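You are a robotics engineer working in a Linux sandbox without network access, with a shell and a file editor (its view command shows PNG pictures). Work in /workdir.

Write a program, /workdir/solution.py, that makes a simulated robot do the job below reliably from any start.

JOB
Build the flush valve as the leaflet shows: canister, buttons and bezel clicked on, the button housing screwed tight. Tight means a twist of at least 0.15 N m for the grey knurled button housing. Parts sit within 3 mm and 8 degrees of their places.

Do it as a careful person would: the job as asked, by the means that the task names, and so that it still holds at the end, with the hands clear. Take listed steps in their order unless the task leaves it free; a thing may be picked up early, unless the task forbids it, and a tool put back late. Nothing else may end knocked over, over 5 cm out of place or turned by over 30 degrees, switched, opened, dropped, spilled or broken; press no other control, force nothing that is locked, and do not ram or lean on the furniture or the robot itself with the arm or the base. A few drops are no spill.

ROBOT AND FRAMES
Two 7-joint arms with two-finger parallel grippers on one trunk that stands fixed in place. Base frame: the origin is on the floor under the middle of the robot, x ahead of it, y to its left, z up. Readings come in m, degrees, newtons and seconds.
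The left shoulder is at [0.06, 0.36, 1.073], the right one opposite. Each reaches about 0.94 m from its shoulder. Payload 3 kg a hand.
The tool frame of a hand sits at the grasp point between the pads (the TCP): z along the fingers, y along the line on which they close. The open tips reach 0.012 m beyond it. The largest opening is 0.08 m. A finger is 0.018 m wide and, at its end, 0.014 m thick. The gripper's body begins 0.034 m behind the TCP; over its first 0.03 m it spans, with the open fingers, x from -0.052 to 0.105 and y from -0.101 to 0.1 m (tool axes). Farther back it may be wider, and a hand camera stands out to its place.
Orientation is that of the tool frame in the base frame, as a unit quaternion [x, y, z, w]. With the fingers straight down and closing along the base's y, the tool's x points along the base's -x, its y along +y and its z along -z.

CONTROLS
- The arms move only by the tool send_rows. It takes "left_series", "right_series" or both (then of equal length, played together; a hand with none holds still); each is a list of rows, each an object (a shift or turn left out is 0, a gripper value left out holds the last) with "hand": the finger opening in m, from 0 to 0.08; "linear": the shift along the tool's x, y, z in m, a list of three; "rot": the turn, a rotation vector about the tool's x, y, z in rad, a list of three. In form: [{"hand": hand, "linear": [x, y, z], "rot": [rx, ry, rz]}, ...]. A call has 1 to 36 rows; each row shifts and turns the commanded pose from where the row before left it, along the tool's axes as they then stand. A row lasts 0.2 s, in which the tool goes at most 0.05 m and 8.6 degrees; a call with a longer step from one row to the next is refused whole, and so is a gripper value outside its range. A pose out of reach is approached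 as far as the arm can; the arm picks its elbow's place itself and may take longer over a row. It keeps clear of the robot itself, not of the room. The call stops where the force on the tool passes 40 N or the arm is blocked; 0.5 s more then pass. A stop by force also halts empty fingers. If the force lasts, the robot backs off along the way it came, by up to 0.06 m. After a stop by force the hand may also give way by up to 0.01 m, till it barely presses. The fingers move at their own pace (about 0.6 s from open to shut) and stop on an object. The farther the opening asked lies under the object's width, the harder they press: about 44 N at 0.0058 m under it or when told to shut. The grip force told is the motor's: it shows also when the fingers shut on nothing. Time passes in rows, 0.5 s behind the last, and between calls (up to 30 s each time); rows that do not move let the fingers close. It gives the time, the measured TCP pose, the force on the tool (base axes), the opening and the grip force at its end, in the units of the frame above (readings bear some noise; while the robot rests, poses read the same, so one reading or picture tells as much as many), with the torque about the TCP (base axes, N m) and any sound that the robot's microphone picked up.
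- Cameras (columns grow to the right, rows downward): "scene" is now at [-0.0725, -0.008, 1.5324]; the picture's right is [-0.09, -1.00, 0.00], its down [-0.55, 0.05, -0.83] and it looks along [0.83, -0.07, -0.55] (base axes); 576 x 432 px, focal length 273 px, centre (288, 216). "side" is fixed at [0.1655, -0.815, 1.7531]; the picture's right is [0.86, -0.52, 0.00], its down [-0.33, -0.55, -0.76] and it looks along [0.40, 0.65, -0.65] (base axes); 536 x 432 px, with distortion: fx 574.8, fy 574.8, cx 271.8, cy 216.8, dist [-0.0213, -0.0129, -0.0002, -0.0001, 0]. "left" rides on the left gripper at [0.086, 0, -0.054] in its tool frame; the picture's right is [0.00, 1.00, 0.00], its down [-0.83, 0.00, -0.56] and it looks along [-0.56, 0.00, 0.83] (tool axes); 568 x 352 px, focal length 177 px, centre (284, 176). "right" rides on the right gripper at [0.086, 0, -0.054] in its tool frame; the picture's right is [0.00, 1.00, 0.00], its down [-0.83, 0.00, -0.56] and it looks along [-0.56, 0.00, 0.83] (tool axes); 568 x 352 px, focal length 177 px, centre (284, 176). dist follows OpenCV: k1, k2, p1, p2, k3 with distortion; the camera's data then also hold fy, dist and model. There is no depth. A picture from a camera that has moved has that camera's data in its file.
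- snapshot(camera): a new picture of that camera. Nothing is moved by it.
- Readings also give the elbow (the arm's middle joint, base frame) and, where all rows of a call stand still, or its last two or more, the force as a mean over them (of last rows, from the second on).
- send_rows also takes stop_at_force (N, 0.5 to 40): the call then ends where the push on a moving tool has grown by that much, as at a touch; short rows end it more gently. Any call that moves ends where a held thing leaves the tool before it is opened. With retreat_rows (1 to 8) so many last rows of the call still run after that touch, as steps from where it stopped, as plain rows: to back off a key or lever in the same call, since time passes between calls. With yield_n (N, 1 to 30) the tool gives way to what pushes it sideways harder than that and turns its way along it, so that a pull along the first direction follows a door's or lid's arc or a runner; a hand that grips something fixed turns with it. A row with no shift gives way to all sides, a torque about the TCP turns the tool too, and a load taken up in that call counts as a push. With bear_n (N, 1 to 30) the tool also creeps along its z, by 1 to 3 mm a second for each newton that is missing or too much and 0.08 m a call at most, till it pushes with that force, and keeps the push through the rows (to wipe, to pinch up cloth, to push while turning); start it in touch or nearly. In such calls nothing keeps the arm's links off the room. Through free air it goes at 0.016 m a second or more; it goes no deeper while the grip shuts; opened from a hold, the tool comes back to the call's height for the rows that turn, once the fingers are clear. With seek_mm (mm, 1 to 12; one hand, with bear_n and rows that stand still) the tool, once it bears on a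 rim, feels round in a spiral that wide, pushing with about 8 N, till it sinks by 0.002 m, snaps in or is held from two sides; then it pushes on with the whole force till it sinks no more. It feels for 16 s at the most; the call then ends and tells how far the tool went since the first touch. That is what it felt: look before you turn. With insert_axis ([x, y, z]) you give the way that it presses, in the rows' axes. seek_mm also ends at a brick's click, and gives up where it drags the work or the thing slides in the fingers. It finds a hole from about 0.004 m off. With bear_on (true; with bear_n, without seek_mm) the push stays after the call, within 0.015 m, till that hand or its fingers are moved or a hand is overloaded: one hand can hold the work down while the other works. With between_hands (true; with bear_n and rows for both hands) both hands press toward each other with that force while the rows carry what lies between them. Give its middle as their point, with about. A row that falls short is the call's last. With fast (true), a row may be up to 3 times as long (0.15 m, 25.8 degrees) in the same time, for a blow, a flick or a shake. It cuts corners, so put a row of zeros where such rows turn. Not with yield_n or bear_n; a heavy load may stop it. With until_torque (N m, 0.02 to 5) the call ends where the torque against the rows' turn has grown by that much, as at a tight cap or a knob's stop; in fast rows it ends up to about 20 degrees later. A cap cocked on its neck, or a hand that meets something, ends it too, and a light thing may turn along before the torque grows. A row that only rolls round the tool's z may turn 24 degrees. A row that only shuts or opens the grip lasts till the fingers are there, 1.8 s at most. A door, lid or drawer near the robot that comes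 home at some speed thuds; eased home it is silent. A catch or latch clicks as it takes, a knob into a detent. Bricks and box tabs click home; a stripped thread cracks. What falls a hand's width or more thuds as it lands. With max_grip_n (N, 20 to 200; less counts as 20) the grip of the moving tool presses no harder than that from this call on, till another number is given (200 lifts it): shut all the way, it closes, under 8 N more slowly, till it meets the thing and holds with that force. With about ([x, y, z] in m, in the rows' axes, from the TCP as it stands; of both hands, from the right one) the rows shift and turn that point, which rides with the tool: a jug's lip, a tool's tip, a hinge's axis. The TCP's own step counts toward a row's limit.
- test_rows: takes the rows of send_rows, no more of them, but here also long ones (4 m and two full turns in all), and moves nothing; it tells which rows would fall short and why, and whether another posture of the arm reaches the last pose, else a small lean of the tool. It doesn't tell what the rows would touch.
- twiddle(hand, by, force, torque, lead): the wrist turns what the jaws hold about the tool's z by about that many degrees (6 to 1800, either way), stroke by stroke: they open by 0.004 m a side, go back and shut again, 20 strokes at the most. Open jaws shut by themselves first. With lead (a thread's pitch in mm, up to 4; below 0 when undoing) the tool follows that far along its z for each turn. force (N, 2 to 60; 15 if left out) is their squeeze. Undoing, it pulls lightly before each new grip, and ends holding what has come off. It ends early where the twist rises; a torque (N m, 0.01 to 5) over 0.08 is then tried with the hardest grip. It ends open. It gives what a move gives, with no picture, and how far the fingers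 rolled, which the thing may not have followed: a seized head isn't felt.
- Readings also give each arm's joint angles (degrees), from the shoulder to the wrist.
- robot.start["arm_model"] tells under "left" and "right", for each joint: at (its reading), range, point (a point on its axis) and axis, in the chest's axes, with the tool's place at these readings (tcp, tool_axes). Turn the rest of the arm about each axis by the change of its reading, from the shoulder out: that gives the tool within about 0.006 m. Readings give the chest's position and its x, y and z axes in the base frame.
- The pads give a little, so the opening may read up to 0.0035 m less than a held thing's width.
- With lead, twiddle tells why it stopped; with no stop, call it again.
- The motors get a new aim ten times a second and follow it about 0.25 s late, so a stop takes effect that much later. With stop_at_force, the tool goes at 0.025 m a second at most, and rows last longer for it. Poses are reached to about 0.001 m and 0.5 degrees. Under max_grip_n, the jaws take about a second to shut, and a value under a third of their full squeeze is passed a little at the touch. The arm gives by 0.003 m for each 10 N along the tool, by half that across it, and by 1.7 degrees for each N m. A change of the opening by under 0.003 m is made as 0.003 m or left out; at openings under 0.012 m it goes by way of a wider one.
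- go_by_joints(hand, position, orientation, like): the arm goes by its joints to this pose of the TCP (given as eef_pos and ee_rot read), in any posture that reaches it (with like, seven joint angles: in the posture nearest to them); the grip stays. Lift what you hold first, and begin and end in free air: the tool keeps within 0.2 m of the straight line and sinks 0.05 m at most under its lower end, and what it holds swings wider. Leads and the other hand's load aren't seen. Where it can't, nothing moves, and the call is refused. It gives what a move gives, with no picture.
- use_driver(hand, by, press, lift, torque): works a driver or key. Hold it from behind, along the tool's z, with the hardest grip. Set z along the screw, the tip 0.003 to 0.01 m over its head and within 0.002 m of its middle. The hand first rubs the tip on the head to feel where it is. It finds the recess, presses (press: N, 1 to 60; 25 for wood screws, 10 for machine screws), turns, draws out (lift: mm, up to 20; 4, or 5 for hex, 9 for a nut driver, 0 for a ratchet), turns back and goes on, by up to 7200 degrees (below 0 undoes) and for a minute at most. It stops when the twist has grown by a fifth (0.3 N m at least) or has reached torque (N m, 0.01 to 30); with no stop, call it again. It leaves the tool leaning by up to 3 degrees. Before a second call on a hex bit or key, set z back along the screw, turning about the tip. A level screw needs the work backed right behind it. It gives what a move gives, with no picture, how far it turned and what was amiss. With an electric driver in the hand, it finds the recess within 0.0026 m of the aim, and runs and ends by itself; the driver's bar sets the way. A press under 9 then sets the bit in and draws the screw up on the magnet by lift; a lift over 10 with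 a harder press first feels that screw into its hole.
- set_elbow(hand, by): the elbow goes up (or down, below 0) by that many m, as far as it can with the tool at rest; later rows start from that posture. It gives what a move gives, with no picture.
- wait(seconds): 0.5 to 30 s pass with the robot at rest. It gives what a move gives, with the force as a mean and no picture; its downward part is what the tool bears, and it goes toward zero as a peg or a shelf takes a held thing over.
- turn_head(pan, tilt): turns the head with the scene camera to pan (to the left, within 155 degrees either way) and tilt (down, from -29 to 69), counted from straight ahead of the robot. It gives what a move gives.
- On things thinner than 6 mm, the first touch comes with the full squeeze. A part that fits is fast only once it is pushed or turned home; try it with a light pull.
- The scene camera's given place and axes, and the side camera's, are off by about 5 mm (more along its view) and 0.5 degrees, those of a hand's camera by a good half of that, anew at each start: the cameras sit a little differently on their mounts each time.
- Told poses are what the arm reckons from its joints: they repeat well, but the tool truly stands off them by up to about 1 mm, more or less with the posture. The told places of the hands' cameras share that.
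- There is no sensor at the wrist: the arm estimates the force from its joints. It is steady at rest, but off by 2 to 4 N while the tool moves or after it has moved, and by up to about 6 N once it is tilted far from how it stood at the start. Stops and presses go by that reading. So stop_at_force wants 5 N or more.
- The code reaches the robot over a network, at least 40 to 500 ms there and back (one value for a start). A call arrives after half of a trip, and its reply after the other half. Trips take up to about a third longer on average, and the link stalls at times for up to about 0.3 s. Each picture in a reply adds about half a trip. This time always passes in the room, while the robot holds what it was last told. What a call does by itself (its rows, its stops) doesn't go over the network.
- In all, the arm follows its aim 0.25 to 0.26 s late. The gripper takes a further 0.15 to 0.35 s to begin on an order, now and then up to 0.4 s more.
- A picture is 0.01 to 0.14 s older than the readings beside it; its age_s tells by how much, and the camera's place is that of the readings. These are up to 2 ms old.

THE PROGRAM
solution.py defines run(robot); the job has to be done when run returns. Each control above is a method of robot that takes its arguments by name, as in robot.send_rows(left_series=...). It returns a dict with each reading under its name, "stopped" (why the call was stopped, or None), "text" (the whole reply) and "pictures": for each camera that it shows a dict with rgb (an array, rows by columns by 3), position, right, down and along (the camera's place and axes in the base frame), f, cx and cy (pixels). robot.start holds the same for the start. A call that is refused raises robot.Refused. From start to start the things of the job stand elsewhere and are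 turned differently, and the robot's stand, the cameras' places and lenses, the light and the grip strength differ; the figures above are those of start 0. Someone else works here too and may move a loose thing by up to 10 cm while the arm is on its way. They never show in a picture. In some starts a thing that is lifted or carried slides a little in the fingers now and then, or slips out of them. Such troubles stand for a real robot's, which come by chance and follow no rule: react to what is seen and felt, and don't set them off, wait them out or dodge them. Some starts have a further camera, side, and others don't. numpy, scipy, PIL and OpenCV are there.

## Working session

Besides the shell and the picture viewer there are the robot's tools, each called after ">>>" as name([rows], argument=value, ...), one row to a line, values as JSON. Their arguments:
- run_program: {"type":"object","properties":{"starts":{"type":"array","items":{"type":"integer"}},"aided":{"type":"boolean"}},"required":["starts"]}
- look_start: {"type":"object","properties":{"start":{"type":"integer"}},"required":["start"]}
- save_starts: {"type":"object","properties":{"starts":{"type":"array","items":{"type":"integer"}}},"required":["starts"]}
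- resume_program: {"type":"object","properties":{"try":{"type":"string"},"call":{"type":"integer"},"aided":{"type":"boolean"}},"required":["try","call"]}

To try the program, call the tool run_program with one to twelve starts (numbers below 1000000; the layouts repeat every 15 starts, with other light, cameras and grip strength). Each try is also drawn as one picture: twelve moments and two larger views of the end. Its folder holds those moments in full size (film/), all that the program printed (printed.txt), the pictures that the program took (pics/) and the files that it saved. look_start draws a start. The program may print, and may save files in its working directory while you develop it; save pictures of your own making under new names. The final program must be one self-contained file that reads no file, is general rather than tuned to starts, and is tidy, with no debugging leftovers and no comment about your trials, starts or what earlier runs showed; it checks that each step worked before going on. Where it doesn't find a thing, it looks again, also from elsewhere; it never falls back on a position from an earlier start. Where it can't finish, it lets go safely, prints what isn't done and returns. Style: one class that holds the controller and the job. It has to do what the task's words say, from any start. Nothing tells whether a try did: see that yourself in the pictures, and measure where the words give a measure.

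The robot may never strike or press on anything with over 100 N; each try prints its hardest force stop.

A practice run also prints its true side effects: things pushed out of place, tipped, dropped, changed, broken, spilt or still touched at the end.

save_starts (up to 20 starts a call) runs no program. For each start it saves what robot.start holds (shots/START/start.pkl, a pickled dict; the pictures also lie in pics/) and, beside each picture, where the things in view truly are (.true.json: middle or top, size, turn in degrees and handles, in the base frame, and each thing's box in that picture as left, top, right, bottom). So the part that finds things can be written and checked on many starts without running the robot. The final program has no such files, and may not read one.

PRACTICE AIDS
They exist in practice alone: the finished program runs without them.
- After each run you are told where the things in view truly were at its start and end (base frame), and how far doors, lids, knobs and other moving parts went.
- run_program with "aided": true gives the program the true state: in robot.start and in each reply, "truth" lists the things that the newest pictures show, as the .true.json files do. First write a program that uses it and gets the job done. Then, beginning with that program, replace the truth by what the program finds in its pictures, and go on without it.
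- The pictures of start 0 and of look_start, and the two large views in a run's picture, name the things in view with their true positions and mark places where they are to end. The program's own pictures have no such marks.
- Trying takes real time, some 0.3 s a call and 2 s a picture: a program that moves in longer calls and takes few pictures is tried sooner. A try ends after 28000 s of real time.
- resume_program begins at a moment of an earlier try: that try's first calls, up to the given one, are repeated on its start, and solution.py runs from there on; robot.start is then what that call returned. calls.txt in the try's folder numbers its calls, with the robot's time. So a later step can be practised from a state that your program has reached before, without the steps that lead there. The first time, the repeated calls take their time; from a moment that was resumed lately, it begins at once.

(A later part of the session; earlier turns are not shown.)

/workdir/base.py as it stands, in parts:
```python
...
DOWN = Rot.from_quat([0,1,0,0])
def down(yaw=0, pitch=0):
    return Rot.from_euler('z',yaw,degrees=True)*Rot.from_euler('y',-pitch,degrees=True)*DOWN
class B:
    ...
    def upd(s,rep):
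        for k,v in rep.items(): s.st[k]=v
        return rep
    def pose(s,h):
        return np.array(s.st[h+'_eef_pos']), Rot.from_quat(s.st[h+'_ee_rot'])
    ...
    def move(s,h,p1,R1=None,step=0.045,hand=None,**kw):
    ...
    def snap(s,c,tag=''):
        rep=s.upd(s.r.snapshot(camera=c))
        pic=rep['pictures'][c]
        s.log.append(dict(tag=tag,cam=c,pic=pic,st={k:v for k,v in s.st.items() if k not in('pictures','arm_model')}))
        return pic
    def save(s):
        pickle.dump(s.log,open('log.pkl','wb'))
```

>>> run_program(starts=[6], aided=true)

```text
start 6: the program ran to its end; ended at 17 s after 17 calls; force stops 0; side effects: none; picture: runs/002_start6/film.png
truly, at the start (base frame, m): valve seat middle [0.777, 0.001, 0.782], turned -110.0 degrees; red seal washer middle [0.848, -0.248, 0.761], turned -111.0 degrees; black piston tube middle [0.861, 0.143, 0.792], turned -81.0 degrees; yellow float middle [0.703, 0.192, 0.756], turned -88.0 degrees; steel weight ring middle [0.578, 0.107, 0.745], turned -74.0 degrees; white overflow pipe middle [0.798, -0.379, 0.81], turned -111.0 degrees; orange pipe brace middle [0.788, 0.297, 0.745], turned -90.0 degrees; blue push rod middle [0.828, -0.3, 0.763], turned -111.0 degrees; green push rod middle [0.814, -0.337, 0.763], turned -111.0 degrees; blue valve canister middle [0.872, 0.253, 0.796], turned -99.0 degrees; grey knurled button housing middle [0.636, 0.256, 0.76], turned -90.0 degrees; large flush button middle [0.734, -0.11, 0.749], turned -93.0 degrees; small flush button middle [0.718, -0.217, 0.749], turned -91.0 degrees; chrome button bezel middle [0.6, -0.133, 0.756], turned -107.0 degrees; valve parts board middle [0.823, -0.314, 0.755], turned -111.0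 degrees; leaflet middle [1.054, -0.115, 0.873], turned -92.0 degrees
truly, at the end (base frame, m): valve seat middle [0.777, 0.001, 0.782], turned -110.0 degrees; red seal washer middle [0.848, -0.248, 0.761], turned -111.0 degrees; black piston tube middle [0.861, 0.143, 0.792], turned -81.0 degrees; yellow float middle [0.703, 0.192, 0.756], turned -88.0 degrees; steel weight ring middle [0.578, 0.107, 0.745], turned -74.0 degrees; white overflow pipe middle [0.798, -0.379, 0.81], turned -111.0 degrees; orange pipe brace middle [0.788, 0.297, 0.745], turned -90.0 degrees; blue push rod middle [0.828, -0.3, 0.763], turned -111.0 degrees; green push rod middle [0.814, -0.337, 0.763], turned -111.0 degrees; blue valve canister middle [0.872, 0.253, 0.796], turned -99.0 degrees; grey knurled button housing middle [0.636, 0.256, 0.76], turned -90.0 degrees; large flush button middle [0.734, -0.11, 0.749], turned -93.0 degrees; small flush button middle [0.718, -0.217, 0.749], turned -91.0 degrees; chrome button bezel middle [0.6, -0.133, 0.756], turned -107.0 degrees; valve parts board middle [0.823, -0.314, 0.755], turned -111.0 degrees; leaflet middle [1.054, -0.115, 0.873], turned -92.0 degrees
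ight_gripper_width', 'right_grasp_force', 'right_joint angles', 'right_elbow', 'chest position', 'chest axes', 'head pan, tilt', 'truth', 'pictures', 'arm_model'])
move left [0.5  0.45 1.06] err mm [-0.6  0.1 -0.3] deg 0.28 None [] F [0.2, -0.9, 0.1] t 1.6 1.1
clock: 1.6
left_eef_pos: [0.4994, 0.4501, 1.0597]
left_ee_rot: [0.001, 1.0, -0.002, -0.001]
left_contact_force: [0.2, -0.9, 0.1]
left_moment: [-0.13, -0.01, -0.08]
left_gripper_width: 0.08
left_grasp_force: 0.1
left_joint angles: [-4.4, -16.3, -6.9, 138.0, -2.0, 58.3, -10.1]
left_elbow: [0.049, 0.3692, 1.3992]
right_eef_pos: [0.6698, -0.1821, 1.0257]
right_ee_rot: [-0.001, 1.0, 0.0, 0.0]
right_contact_force: [-0.7, 0.1, 0.1]
right_moment: [0.11, -0.14, -0.11]
right_gripper_width: 0.08
right_grasp_force: 0.1
right_joint angles: [12.3, 17.3, 4.4, 102.3, -1.5, 60.5, 17.2]
right_elbow: [0.2269, -0.3169, 1.3499]
left joints allow a turn about the tool's z of: [240.0, -130.0]
chest position: [0.0, -0.0003, 1.0729]
chest axes: [[1.0, 0.0001, 0.0001], [-0.0001, 1.0, 0.0002], [-0.0001, -0.0002, 1.0]]
head pan, tilt: [0.3, 44.0]
dict_keys(['stopped', 'text', 'clock', 'left_eef_pos', 'left_ee_rot', 'left_contact_force', 'left_moment', 'left_gripper_width', 'left_grasp_force', 'left_joint angles', 'left_elbow', 'right_eef_pos', 'right_ee_rot', 'right_contact_force', 'right_moment', 'right_gripper_width', 'right_grasp_force', 'right_joint angles', 'right_elbow', "left joints allow a turn about the tool's z of", 'chest position', 'chest axes', 'head pan, tilt', 'truth', 'pictures'])
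move right [ 0.8613 -0.115   0.9969] err mm [ 0.5 -0.8  0.5] deg 0.16 None [] F [-2.1, 1.6, -1.9] t 3.9 1.4
move right [ 0.9863 -0.22    0.9969] err mm [-31.6  25.1  -0.6] deg 0.42 None [] F [-2.6, 1.4, 0.1] t 10.3 4.8
move right [ 0.9863 -0.11    0.9969] err mm [-32.2 -83.6  -1.5] deg 0.42 None [] F [-1.5, 1.1, -1.5] t 11.1 0.8
move right [0.9863 0.     0.9969] err mm [ -32.5 -190.2   -0.3] deg 0.42 None [] F [-1.2, 1.0, -1.4] t 11.9 0.7
move right [0.9608 0.     0.9424] err mm [  -8.5 -186.9   51.8] deg 10.75 None [] F [-1.2, 0.5, -1.1] t 12.8 0.7
move right [ 0.9608 -0.11    0.9424] err mm [ -8.7 -75.8  52.1] deg 10.75 None [] F [-1.4, 0.7, -1.5] t 13.6 0.7
move right [ 0.9608 -0.2     0.9424] err mm [-9.9 13.5 50.1] deg 10.17 None [] F [-0.8, 0.4, -1.0] t 14.4 0.5
taken
dict_keys(['stopped', 'text', 'taken', 'truth', 'pictures'])
move right [ 0.7  -0.2   1.05] err mm [ 1.1  1.3 -2.2] deg 0.53 None [] F [-0.6, 0.3, -0.8] t 17.4 2.2
```

```bash
cd /workdir; ls -R runs/002_start6 | head -60; cat runs/002_start6/calls.txt; head -c 1500 runs/002_start6/printed.txt
```

```text
runs/002_start6:
calls.txt
film
film.png
log.pkl
pics
printed.txt
solution.py

runs/002_start6/film:
00_0s.png
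01_0s.png
02_10s.png
03_10s.png
04_10s.png
05_10s.png
06_15s.png
07_15s.png
08_15s.png
09_15s.png
10_17s.png
11_17s.png

runs/002_start6/pics:
000_left.json
000_left.png
000_right.json
000_right.png
000_scene.json
000_scene.png
000_side.json
000_side.png
003_right.json
003_right.png
006_right.json
006_right.png
008_right.json
008_right.png
010_right.json
010_right.png
012_right.json
012_right.png
014_right.json
014_right.png
016_right.json
016_right.png
017_scene.json
017_scene.png
1 1.6 s send_rows
2 3.9 s send_rows
3 3.9 s snapshot
4 10.3 s send_rows
5 10.3 s snapshot
6 11.1 s send_rows
7 11.2 s snapshot
8 11.9 s send_rows
9 12.0 s snapshot
10 12.8 s send_rows
11 12.8 s snapshot
12 13.6 s send_rows
13 13.7 s snapshot
14 14.4 s send_rows
15 14.5 s snapshot
16 14.5 s snapshot
17 17.4 s send_rows
['Refused', 'start']
dict_keys(['stopped', 'text', 'clock', 'left_eef_pos', 'left_ee_rot', 'left_contact_force', 'left_moment', 'left_gripper_width', 'left_grasp_force', 'left_joint angles', 'left_elbow', 'right_eef_pos', 'right_ee_rot', 'right_contact_force', 'right_moment', 'right_gripper_width', 'right_grasp_force', 'right_joint angles', 'right_elbow', 'chest position', 'chest axes', 'head pan, tilt', 'truth', 'pictures', 'arm_model'])
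move left [0.5  0.45 1.06] err mm [-0.6  0.1 -0.3] deg 0.28 None [] F [0.2, -0.9, 0.1] t 1.6 1.1
clock: 1.6
left_eef_pos: [0.4994, 0.4501, 1.0597]
left_ee_rot: [0.001, 1.0, -0.002, -0.001]
left_contact_force: [0.2, -0.9, 0.1]
left_moment: [-0.13, -0.01, -0.08]
left_gripper_width: 0.08
left_grasp_force: 0.1
left_joint angles: [-4.4, -16.3, -6.9, 138.0, -2.0, 58.3, -10.1]
left_elbow: [0.049, 0.3692, 1.3992]
right_eef_pos: [0.6698, -0.1821, 1.0257]
right_ee_rot: [-0.001, 1.0, 0.0, 0.0]
right_contact_force: [-0.7, 0.1, 0.1]
right_moment: [0.11, -0.14, -0.11]
right_gripper_width: 0.08
right_grasp_force: 0.1
right_joint angles: [12.3, 17.3, 4.4, 102.3, -1.5, 60.5, 17.2]
right_elbow: [0.2269, -0.3169, 1.3499]
left joints allow a turn about the tool's z of: [240.0, -130.0]
chest position: [0.0, -0.0003, 1.0729]
chest axes: [[1.0, 0.0001, 0.0001], [-0.0001, 1.0, 0.0002], [-0.0001, -0.0002, 1.0]]
head pan, tilt: [0.3, 44.0]
dict_keys(['stopped', 'text', 'clock', 'left_eef_pos', 'left_ee_rot', 'left_contact_force', 'left_moment', 'left_gripper_width', 
```

View /workdir/runs/002_start6/film.png

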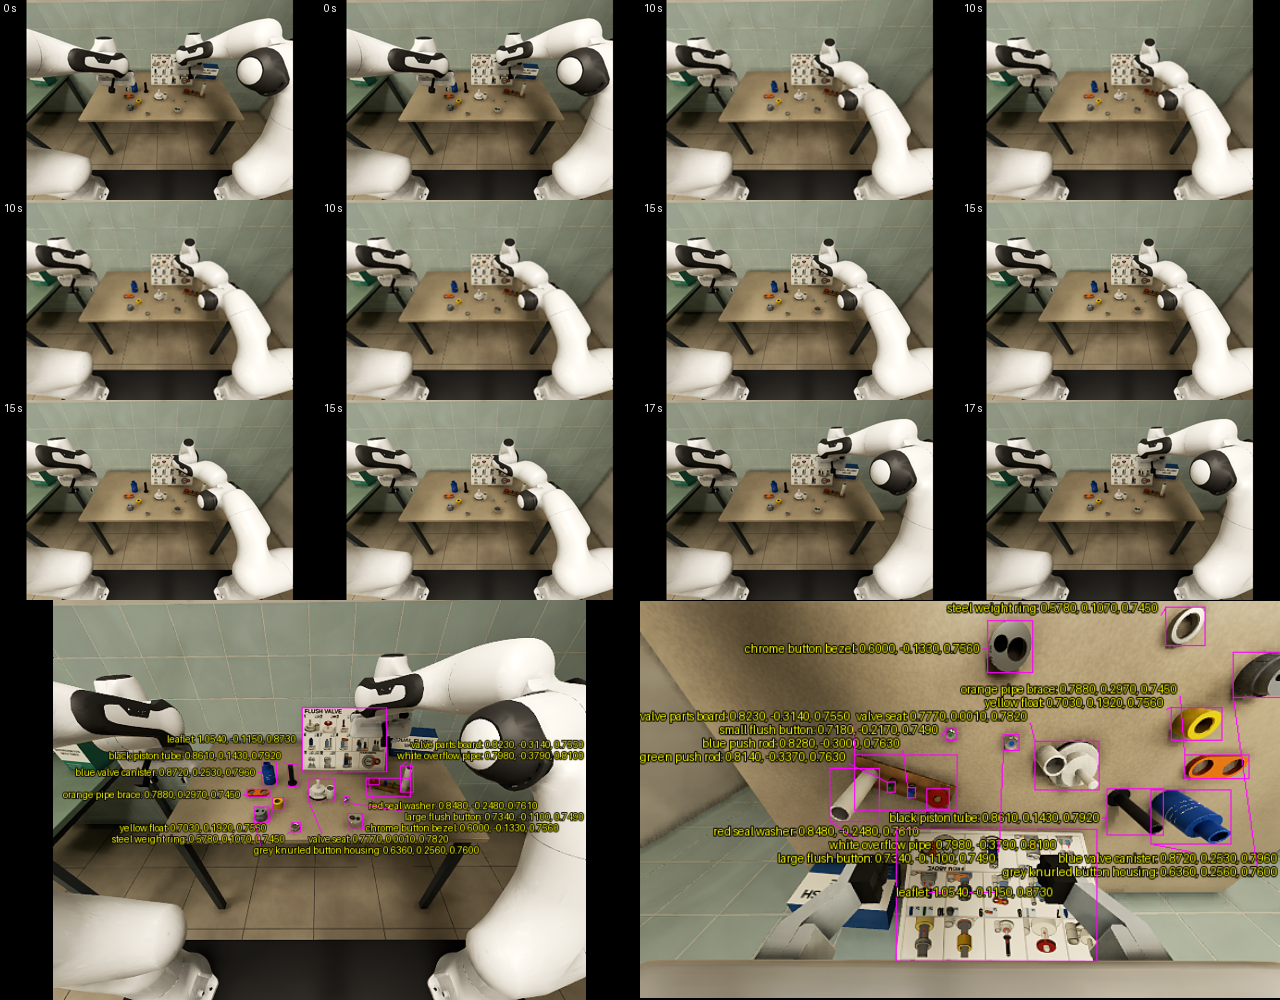

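```bash
cd /workdir; python3 -c "
from PIL import Image
im=Image.open('runs/002_start6/pics/003_right.png').rotate(180).resize((568*3,352*3),Image.LANCZOS); im.save('/tmp/a.png')
im=Image.open('runs/002_start6/pics/006_right.png').rotate(180).resize((568*3,352*3),Image.LANCZOS); im.save('/tmp/b.png')
"
```

```text
(no output)
```

View /tmp/a.png

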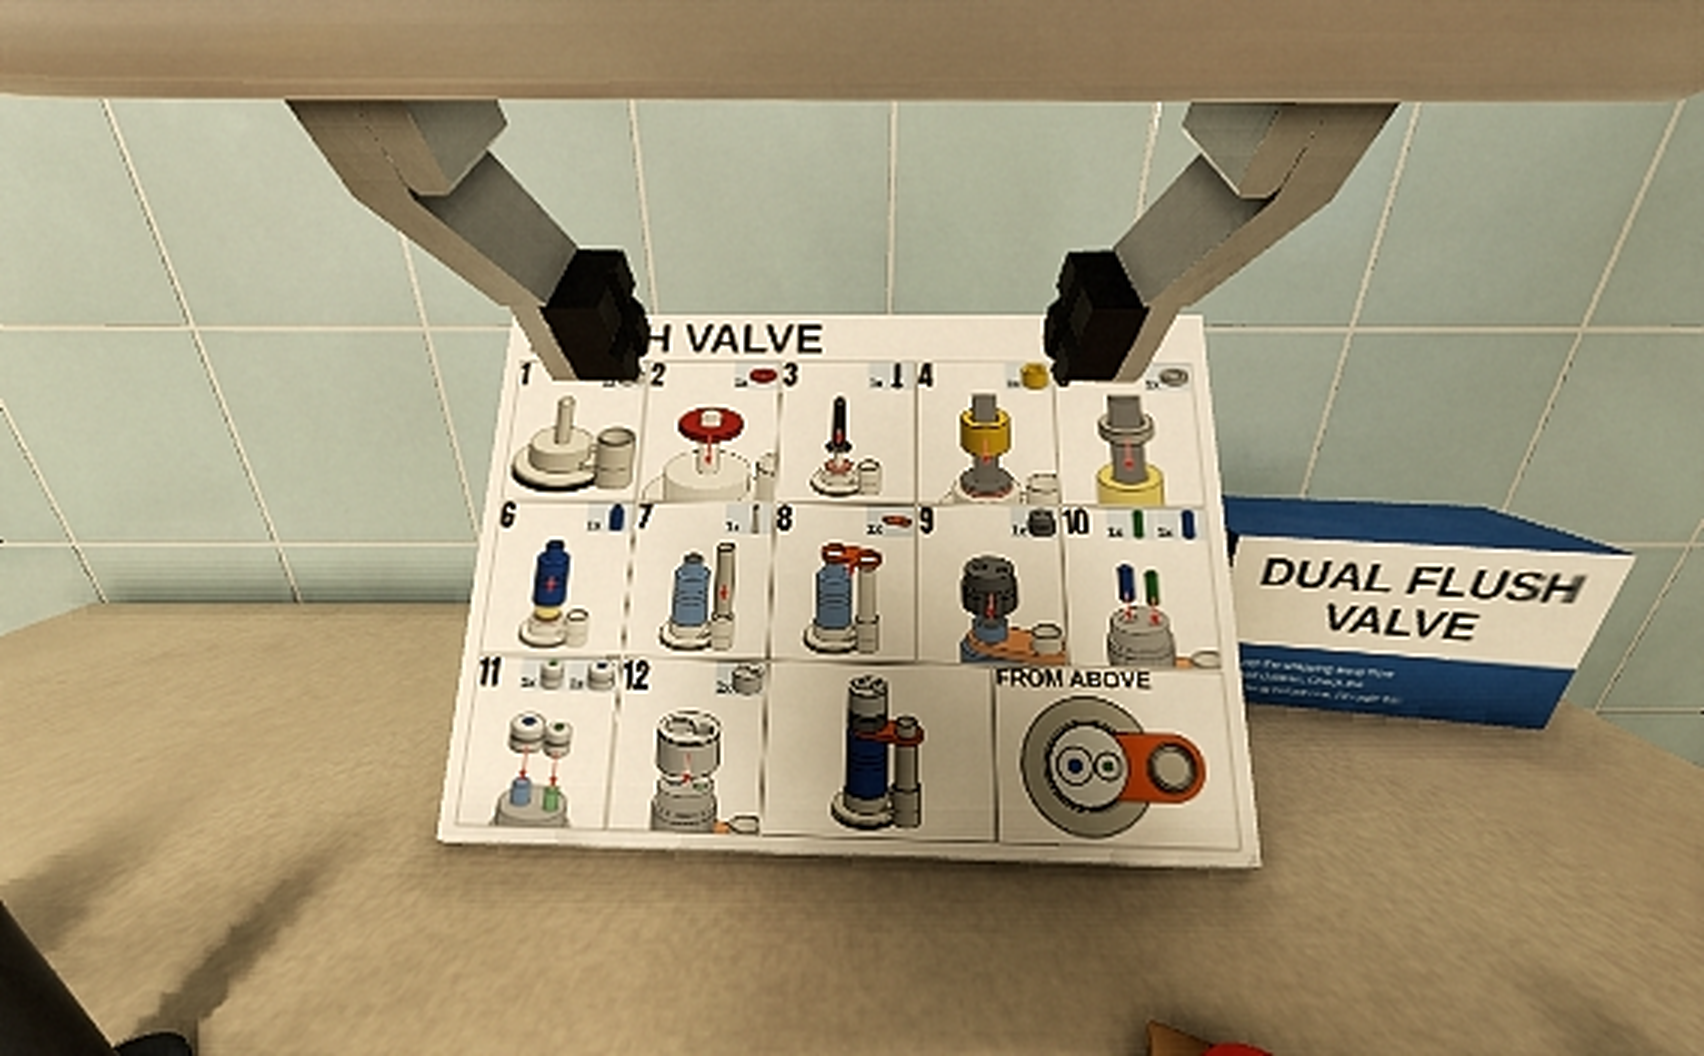

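View /tmp/b.png

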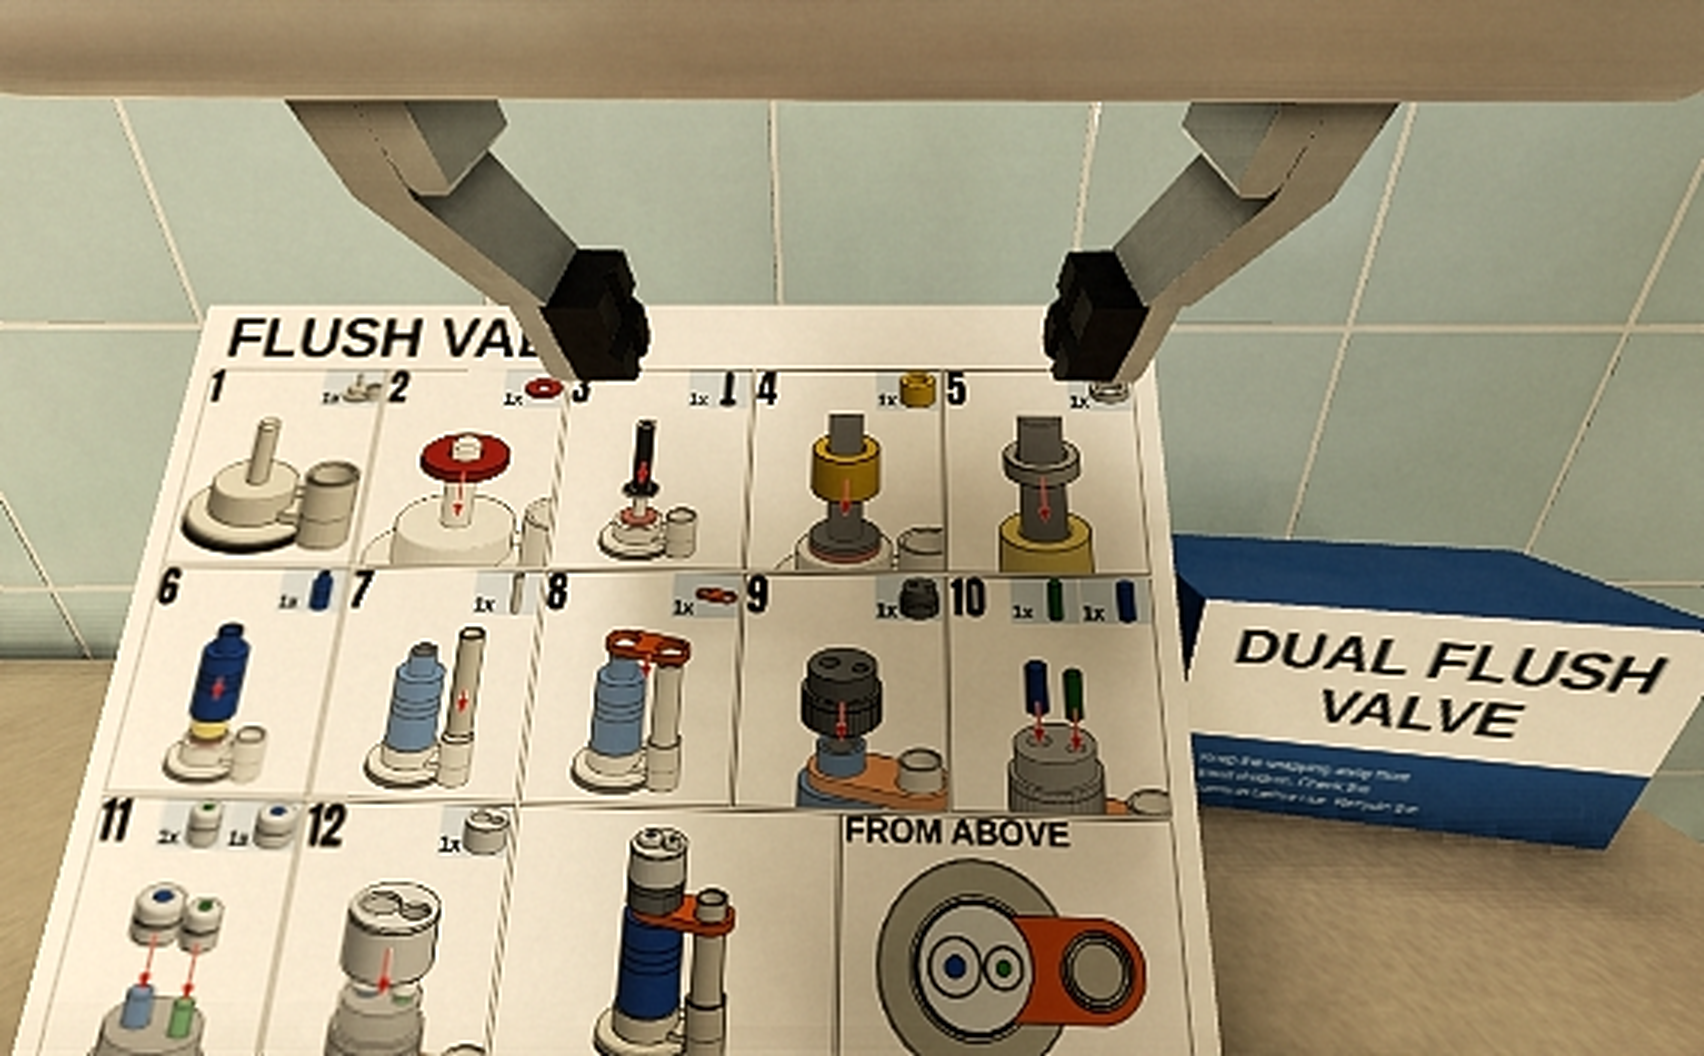

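```bash
cd /workdir; cat > kin.py <<'E'
import numpy as np, pickle
from scipy.spatial.transform import Rotation as Rot
from scipy.optimize import least_squares
class Arm:
    def __init__(s,m,chest):
        s.at=np.radians(m['at']); s.rng=np.radians(m['range']); s.pt=np.array(m['point'])+chest; s.ax=np.array(m['axis']); s.ax/=np.linalg.norm(s.ax,axis=1)[:,None]
        s.tcp=np.array(m['tcp'])+chest; s.R=Rot.from_matrix(np.array(m['tool_axes']).T).as_matrix()
    def fk(s,q):
        R=np.eye(3);t=np.zeros(3)
        for i in range(7):
            Ri=Rot.from_rotvec(s.ax[i]*(q[i]-s.at[i])).as_matrix()
            t=t+R@(s.pt[i]-Ri@s.pt[i]); R=R@Ri
        return R@s.tcp+t,R@s.R
    def ik(s,p,R,q0):
        def f(q):
            pp,RR=s.fk(q)
            return np.r_[(pp-p)*1000,Rot.from_matrix(RR@R.T).as_rotvec()*500,0.05*(q-q0)]
        r=least_squares(f,np.clip(q0,s.rng[:,0]+1e-3,s.rng[:,1]-1e-3),bounds=(s.rng[:,0],s.rng[:,1]))
        return r.x,np.linalg.norm(r.fun[:6])
if __name__=='__main__':
    from base import down
    st=pickle.load(open('shots/0/start.pkl','rb'))
    A=Arm(st['arm_model']['left'],np.array(st['chest position']))
    P=A.pt
    print(np.linalg.norm(P[3]-P[0]),np.linalg.norm(P[4]-P[3]))
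    for e in (6,15,20,25,27,30,35,40,50,60):
        q=A.at.copy(); q[3]=np.radians(e)
        Ri=Rot.from_rotvec(A.ax[3]*(q[3]-A.at[3])).as_matrix()
        print(e,np.linalg.norm(P[3]+Ri@(P[4]-P[3])-P[0]))
    L=pickle.load(open('runs/002_start6/log.pkl','rb'))
    for l in L: print(l['st']['right_joint angles'])
    print(L[0]['st']['truth'][:2])
    for z in (0.75,0.8,0.85,0.9,0.95,1.0):
        row=[]
        for pitch in (0,10,20,30,45,60,80):
            th=np.radians(pitch)
            wx=-0.207*np.sin(th)-0.088*np.cos(th); wz=z+0.207*np.cos(th)-0.088*np.sin(th)-1.073
            row.append(np.sqrt(0.712**2-wz**2)-wx)
        print(z,np.round(row,3))
E
python3 kin.py
```

```text
0.32661962586470517 0.3927895365205137
6 0.7077392189078956
15 0.7156580004266765
20 0.7181693609597187
25 0.7193252963753946
27 0.7194075570039643
30 0.7191235501359714
35 0.7175645160505641
40 0.7146512377290555
50 0.7047873430002788
60 0.689608962611141
[20.7, 43.7, -4.4, 76.9, -17.3, 26.2, 31.5]
[11.4, 72.1, -0.1, 26.9, -9.6, 45.8, 16.3]
[11.5, 70.2, -0.2, 30.5, -9.7, 44.1, 16.7]
[12.0, 72.9, -1.1, 25.3, -8.6, 46.6, 16.3]
[12.1, 72.4, -0.9, 26.4, -8.5, 46.4, 15.9]
[12.3, 72.3, -1.1, 26.6, -8.4, 46.3, 16.0]
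[12.7, 71.3, -2.6, 28.4, -6.6, 46.0, 15.6]
[{'name': 'valve seat', 'centre': [0.777, 0.001, 0.782], 'size': [0.124, 0.094, 0.085], 'yaw': -110.0, 'tilt': 0, 'foot_top_z': [0.74, 0.825]}, {'name': 'red seal washer', 'centre': [0.848, -0.248, 0.761], 'size': [0.047, 0.045, 0.006], 'yaw': -111.0, 'tilt': 0, 'foot_top_z': [0.758, 0.764]}]
0.75 [0.79  0.822 0.848 0.867 0.879 0.871 0.825]
0.8 [0.797 0.83  0.857 0.878 0.895 0.892 0.853]
0.85 [0.8   0.834 0.863 0.886 0.907 0.908 0.876]
0.9 [0.799 0.834 0.865 0.891 0.915 0.92  0.895]
0.95 [0.795 0.832 0.864 0.892 0.92  0.929 0.91 ]
1.0 [0.787 0.825 0.86  0.889 0.921 0.934 0.92 ]
```

```bash
cd /workdir; cat >> base.py <<'E'
CAM=np.array([0.086,0,-0.054])
SH={'left':np.array([0.06,0.36]),'right':np.array([0.06,-0.36])}
def ori(yaw,pitch,roll=0):
    return Rot.from_euler('z',yaw,degrees=True)*Rot.from_euler('y',-pitch,degrees=True)*DOWN*Rot.from_euler('z',roll,degrees=True)
def bearing(h,p):
    d=np.array(p[:2])-SH[h]; return np.degrees(np.arctan2(d[1],d[0]))
def truth(st):
    return {t['name']:t for t in st['truth']}
E
cat > e2.py <<'E'
def run(robot):
    b=B(robot); T=truth(robot.start)
    b.move('left',[0.5,0.5,1.06],down())
    b.move('right',[0.5,-0.5,1.06],down())
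    for h,names in (('left',['grey knurled button housing','orange pipe brace','blue valve canister','black piston tube','yellow float','steel weight ring','valve seat']),('right',['chrome button bezel','large flush button','small flush button','red seal washer','blue push rod','white overflow pipe'])):
        p,R=b.pose(h)
        print(b.st[h+'_joint angles'])
        for n in names:
            c=np.array(T[n]['centre']); top=T[n]['foot_top_z'][1]
            for pitch in (0,):
                R=ori(bearing(h,c),pitch)
                d=R.apply([-0.56,0,0.83])
                tgt=np.array([c[0],c[1],top]); 
                tcp=tgt-d*0.115-R.apply(CAM)
                p=b.pose(h)[0]
                b.move(h,[p[0],p[1],0.93]); b.move(h,[tcp[0],tcp[1],0.93],R); 
                tcp[2]=max(tcp[2],0.84 if n not in('grey knurled button housing','steel weight ring','chrome button bezel') else 0.80)
                if n in('red seal washer','blue push rod'): tcp[2]=0.85
                b.move(h,tcp,R); b.snap(h,n)
        p=b.pose(h)[0]
        b.move(h,[p[0],p[1],1.0]); b.move(h,[0.55,SH[h][1],1.03],down())
        print(b.upd(robot.send_rows(**{h+'_series':[{'rot':[0,0,np.radians(20 if h=='left' else -20)]}]*9}))[h+'_joint angles'])
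        for n in names:
            c=np.array(T[n]['centre']); top=T[n]['foot_top_z'][1]
            R=ori(bearing(h,c),34,180)
            d=R.apply([-0.56,0,0.83])
            tgt=np.array([c[0],c[1],top]); 
            tcp=tgt-d*0.12-R.apply(CAM)
            p=b.pose(h)[0]
            b.move(h,[p[0],p[1],0.95]); b.move(h,[tcp[0],tcp[1],0.95],R); 
            tcp[2]=max(tcp[2],0.87 if n not in('grey knurled button housing','steel weight ring','chrome button bezel') else 0.80)
            b.move(h,tcp,R); b.snap(h,n+' top'); print(b.st[h+'_joint angles'])
        p=b.pose(h)[0]
        b.move(h,[p[0],p[1],1.0]); b.move(h,[0.55,SH[h][1]*1.3,1.03],ori(0,0,180))
    b.save()
E
cat base.py e2.py > solution.py
```

```text
(no output)
```

>>> run_program(starts=[3], aided=true)

```text
start 3: the program ran to its end; ended at 170 s after 116 calls; force stops 0; side effects: none; picture: runs/003_start3/film.png
truly, at the start (base frame, m): valve seat middle [0.72, -0.008, 0.782], turned -77.0 degrees; red seal washer middle [0.861, -0.191, 0.761], turned -93.0 degrees; black piston tube middle [0.827, 0.12, 0.792], turned -91.0 degrees; yellow float middle [0.733, 0.151, 0.756], turned -83.0 degrees; steel weight ring middle [0.648, 0.143, 0.745], turned -105.0 degrees; white overflow pipe middle [0.855, -0.33, 0.81], turned -93.0 degrees; orange pipe brace middle [0.669, 0.301, 0.745], turned -85.0 degrees; blue push rod middle [0.859, -0.246, 0.763], turned -93.0 degrees; green push rod middle [0.857, -0.286, 0.763], turned -93.0 degrees; blue valve canister middle [0.853, 0.26, 0.796], turned -74.0 degrees; grey knurled button housing middle [0.596, 0.283, 0.76], turned -94.0 degrees; large flush button middle [0.786, -0.112, 0.749], turned -113.0 degrees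; small flush button middle [0.784, -0.24, 0.749], turned -113.0 degrees; chrome button bezel middle [0.63, -0.139, 0.756], turned -53.0 degrees; valve parts board middle [0.858, -0.261, 0.755], turned -93.0 degrees
truly, at the end (base frame, m): valve seat middle [0.72, -0.008, 0.782], turned -77.0 degrees; red seal washer middle [0.861, -0.191, 0.761], turned -93.0 degrees; black piston tube middle [0.827, 0.12, 0.792], turned -91.0 degrees; yellow float middle [0.733, 0.151, 0.756], turned -83.0 degrees; steel weight ring middle [0.648, 0.143, 0.745], turned -105.0 degrees; white overflow pipe middle [0.855, -0.33, 0.81], turned -93.0 degrees; orange pipe brace middle [0.669, 0.301, 0.745], turned -85.0 degrees; blue push rod middle [0.859, -0.246, 0.763], turned -93.0 degrees; blue valve canister middle [0.853, 0.26, 0.796], turned -74.0 degrees; grey knurled button housing middle [0.604, 0.358, 0.76], turned -94.0 degrees; large flush button middle [0.786, -0.112, 0.749], turned -113.0 degrees; small flush button middle [0.784, -0.24, 0.749], turned -113.0 degrees; chrome button bezel middle [0.63, -0.139, 0.756], turned -53.0 degrees
1.7 3.8
[12.6, -7.1, -12.5, 132.8, -2.3, 54.5, -178.6]
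move right [ 0.5505 -0.3614  0.95  ] err mm [-0.8  0.7  0.4] deg 0.28 None [] F [-1.7, -0.2, 2.0] t 136.4 1.8
move right [ 0.5917 -0.1539  0.95  ] err mm [0.1 0.5 0.6] deg 0.45 None [] F [-1.3, -2.0, 2.4] t 138.5 1.8
move right [ 0.5917 -0.1539  0.8003] err mm [ 1.  -0.5 -1.1] deg 0.52 None [] F [-1.7, -3.0, 0.7] t 140.3 1.5
[18.1, 34.1, 4.0, 137.7, 4.8, -26.2, -185.0]
move right [ 0.5927 -0.1544  0.95  ] err mm [0.2 0.1 0.8] deg 0.00 None [] F [-0.5, -2.0, -1.1] t 142.7 1.7
move right [ 0.7471 -0.1253  0.95  ] err mm [ 0.3 -0.  -0.3] deg 0.49 None [] F [-1.0, 0.0, 0.0] t 144.3 2.1
move right [ 0.7471 -0.1253  0.87  ] err mm [0.7 1.3 0.2] deg 0.60 None [] F [0.6, -2.0, 1.0] t 145.8 1.2
[19.5, 38.3, -0.2, 109.0, 2.8, -1.6, -182.9]
move right [ 0.7478 -0.124   0.95  ] err mm [-0.4 -0.5 -0.5] deg 0.16 None [] F [0.8, -2.0, 0.4] t 147.7 1.3
move right [ 0.7435 -0.2467  0.95  ] err mm [-0.9  0.3  0.2] deg 0.55 None [] F [-2.3, -1.8, 1.2] t 149.2 1.3
move right [ 0.7435 -0.2467  0.87  ] err mm [ 0.4 -0.4  0.2] deg 0.34 None [] F [-1.8, -2.7, 2.5] t 150.5 1.2
[10.3, 34.2, -0.1, 116.6, 5.0, -4.7, -184.1]
move right [ 0.7439 -0.2471  0.95  ] err mm [-0.2  0.  -1. ] deg 0.20 None [] F [-0.7, -2.0, 0.7] t 152.5 1.3
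move right [ 0.8208 -0.1995  0.95  ] err mm [0.3 0.5 0.1] deg 0.36 None [] F [-1.4, -0.9, 1.4] t 154.0 1.2
move right [ 0.8208 -0.1995  0.87  ] err mm [ 0.  -0.3 -0.9] deg 0.31 None [] F [-3.0, -1.7, 1.8] t 155.5 0.9
[13.9, 45.2, -1.6, 95.5, 6.9, 5.5, -185.5]
move right [ 0.8208 -0.1998  0.95  ] err mm [-0.2  0.4  0.1] deg 0.11 None [] F [1.5, -1.0, 0.7] t 157.5 1.2
move right [ 0.8183 -0.2518  0.95  ] err mm [-0.4  0.4  0.9] deg 0.32 None [] F [-0.7, -2.9, -0.2] t 158.8 1.1
move right [ 0.8183 -0.2518  0.87  ] err mm [-0.  -0.8  0.1] deg 0.54 None [] F [0.5, -2.7, 0.4] t 160.3 1.7
[10.9, 43.5, -2.5, 99.0, 6.0, 3.4, -184.1]
move right [ 0.8183 -0.2526  0.95  ] err mm [ 0.4 -0.4 -1.1] deg 0.33 None [] F [-0.9, 0.3, -0.1] t 162.2 1.2
move right [ 0.8139 -0.3315  0.95  ] err mm [-0.4  1.   1.3] deg 0.13 None [] F [-0.8, -0.3, 1.3] t 163.6 1.1
move right [ 0.8139 -0.3315  0.9003] err mm [ 0.9 -0.7  0.3] deg 0.15 None [] F [0.4, -3.3, 0.6] t 164.8 1.1
[5.8, 38.5, -3.0, 102.4, 9.7, 5.1, -187.7]
move right [ 0.8148 -0.3322  1.    ] err mm [-0.4 -0.4 -1.1] deg 0.11 None [] F [-0.4, -2.3, 1.3] t 167.1 1.4
move right [ 0.55  -0.468  1.03 ] err mm [-0.8  0.6 -1.9] deg 0.57 None [] F [-1.6, -0.3, 1.6] t 169.4 1.9
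```

```bash
cd /workdir; cat > mont.py <<'E'
import pickle,sys,numpy as np
from PIL import Image,ImageDraw
def mont(L,out,crop=(184,76,384,276),z=2,cols=4):
    w,h=int((crop[2]-crop[0])*z),int((crop[3]-crop[1])*z)
    W=Image.new('RGB',(w*cols,h*((len(L)+cols-1)//cols)))
    for i,l in enumerate(L):
        im=Image.fromarray(l['pic']['rgb']).crop(crop).resize((w,h),Image.BICUBIC)
        ImageDraw.Draw(im).text((3,3),str(l.get('i',''))+' '+l['tag'],fill=(255,0,255))
        W.paste(im,(w*(i%cols),h*(i//cols)))
    W.save(out)
def load(run):
    import glob
    L=pickle.load(open(glob.glob(f'runs/{run}*/log.pkl')[0],'rb'))
    for i,l in enumerate(L): l['i']=i
    return L
E
python3 -c "
from mont import *
L=load('003')
mont([l for l in L if 'top' not in l['tag']],'/tmp/a.png',crop=(194,56,374,236),z=2.2)
mont([l for l in L if 'top' in l['tag']],'/tmp/b.png',crop=(194,86,374,266),z=2.2)
"; grep -n 'left\b' runs/003_start3/printed.txt | awk 'NR%4==0' | cut -c1-110 | head -5; grep '^\[' runs/003_start3/printed.txt | head -10
```

```text
6:move left [0.6174 0.2799 0.8214] err mm [-0.5  0.1 -0.2] deg 0.12 None [] F [-0.6, 1.1, 0.6] t 9.5 1.0
10:move left [0.6906 0.2974 0.93  ] err mm [-0.8  0.6 -0.3] deg 0.11 None [] F [-1.0, 0.2, -0.5] t 16.3 0.9
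14:move left [0.8476 0.1135 0.93  ] err mm [  7.7 122.2   0.2] deg 8.44 None [] F [-1.5, 2.1, 1.3] t 22.4 0.8
18:move left [0.7536 0.1446 0.84  ] err mm [-0.7  0.7 -0.6] deg 0.12 None [] F [-1.7, -0.1, 0.3] t 31.2 1.3
22:move left [0.6681 0.1362 0.93  ] err mm [-0.8 -0.1 -0.9] deg 0.28 None [] F [-0.3, 0.1, -0.3] t 39.1 1.0
[-7.8, -14.1, -9.5, 135.7, -2.7, 58.2, -15.6]
[15.2, -7.2, -14.9, 133.0, -2.3, 54.0, -178.8]
[12.2, 28.3, -4.9, 150.6, -3.7, -32.8, -175.6]
[15.6, 22.5, -14.8, 140.6, -22.2, -18.4, -158.8]
[-0.3, 41.7, 5.8, 100.4, -22.8, 4.2, -162.3]
[8.2, 43.4, 7.6, 98.5, -26.8, 5.0, -159.2]
[14.6, 31.3, -2.4, 121.1, -30.9, -7.2, -152.5]
[33.6, 36.4, -18.5, 133.6, -24.1, -25.4, -153.2]
[20.4, 37.2, 4.7, 109.6, -35.0, -0.4, -151.0]
[-1.1, -14.4, -15.9, 135.7, -4.6, 58.2, -14.1]
```

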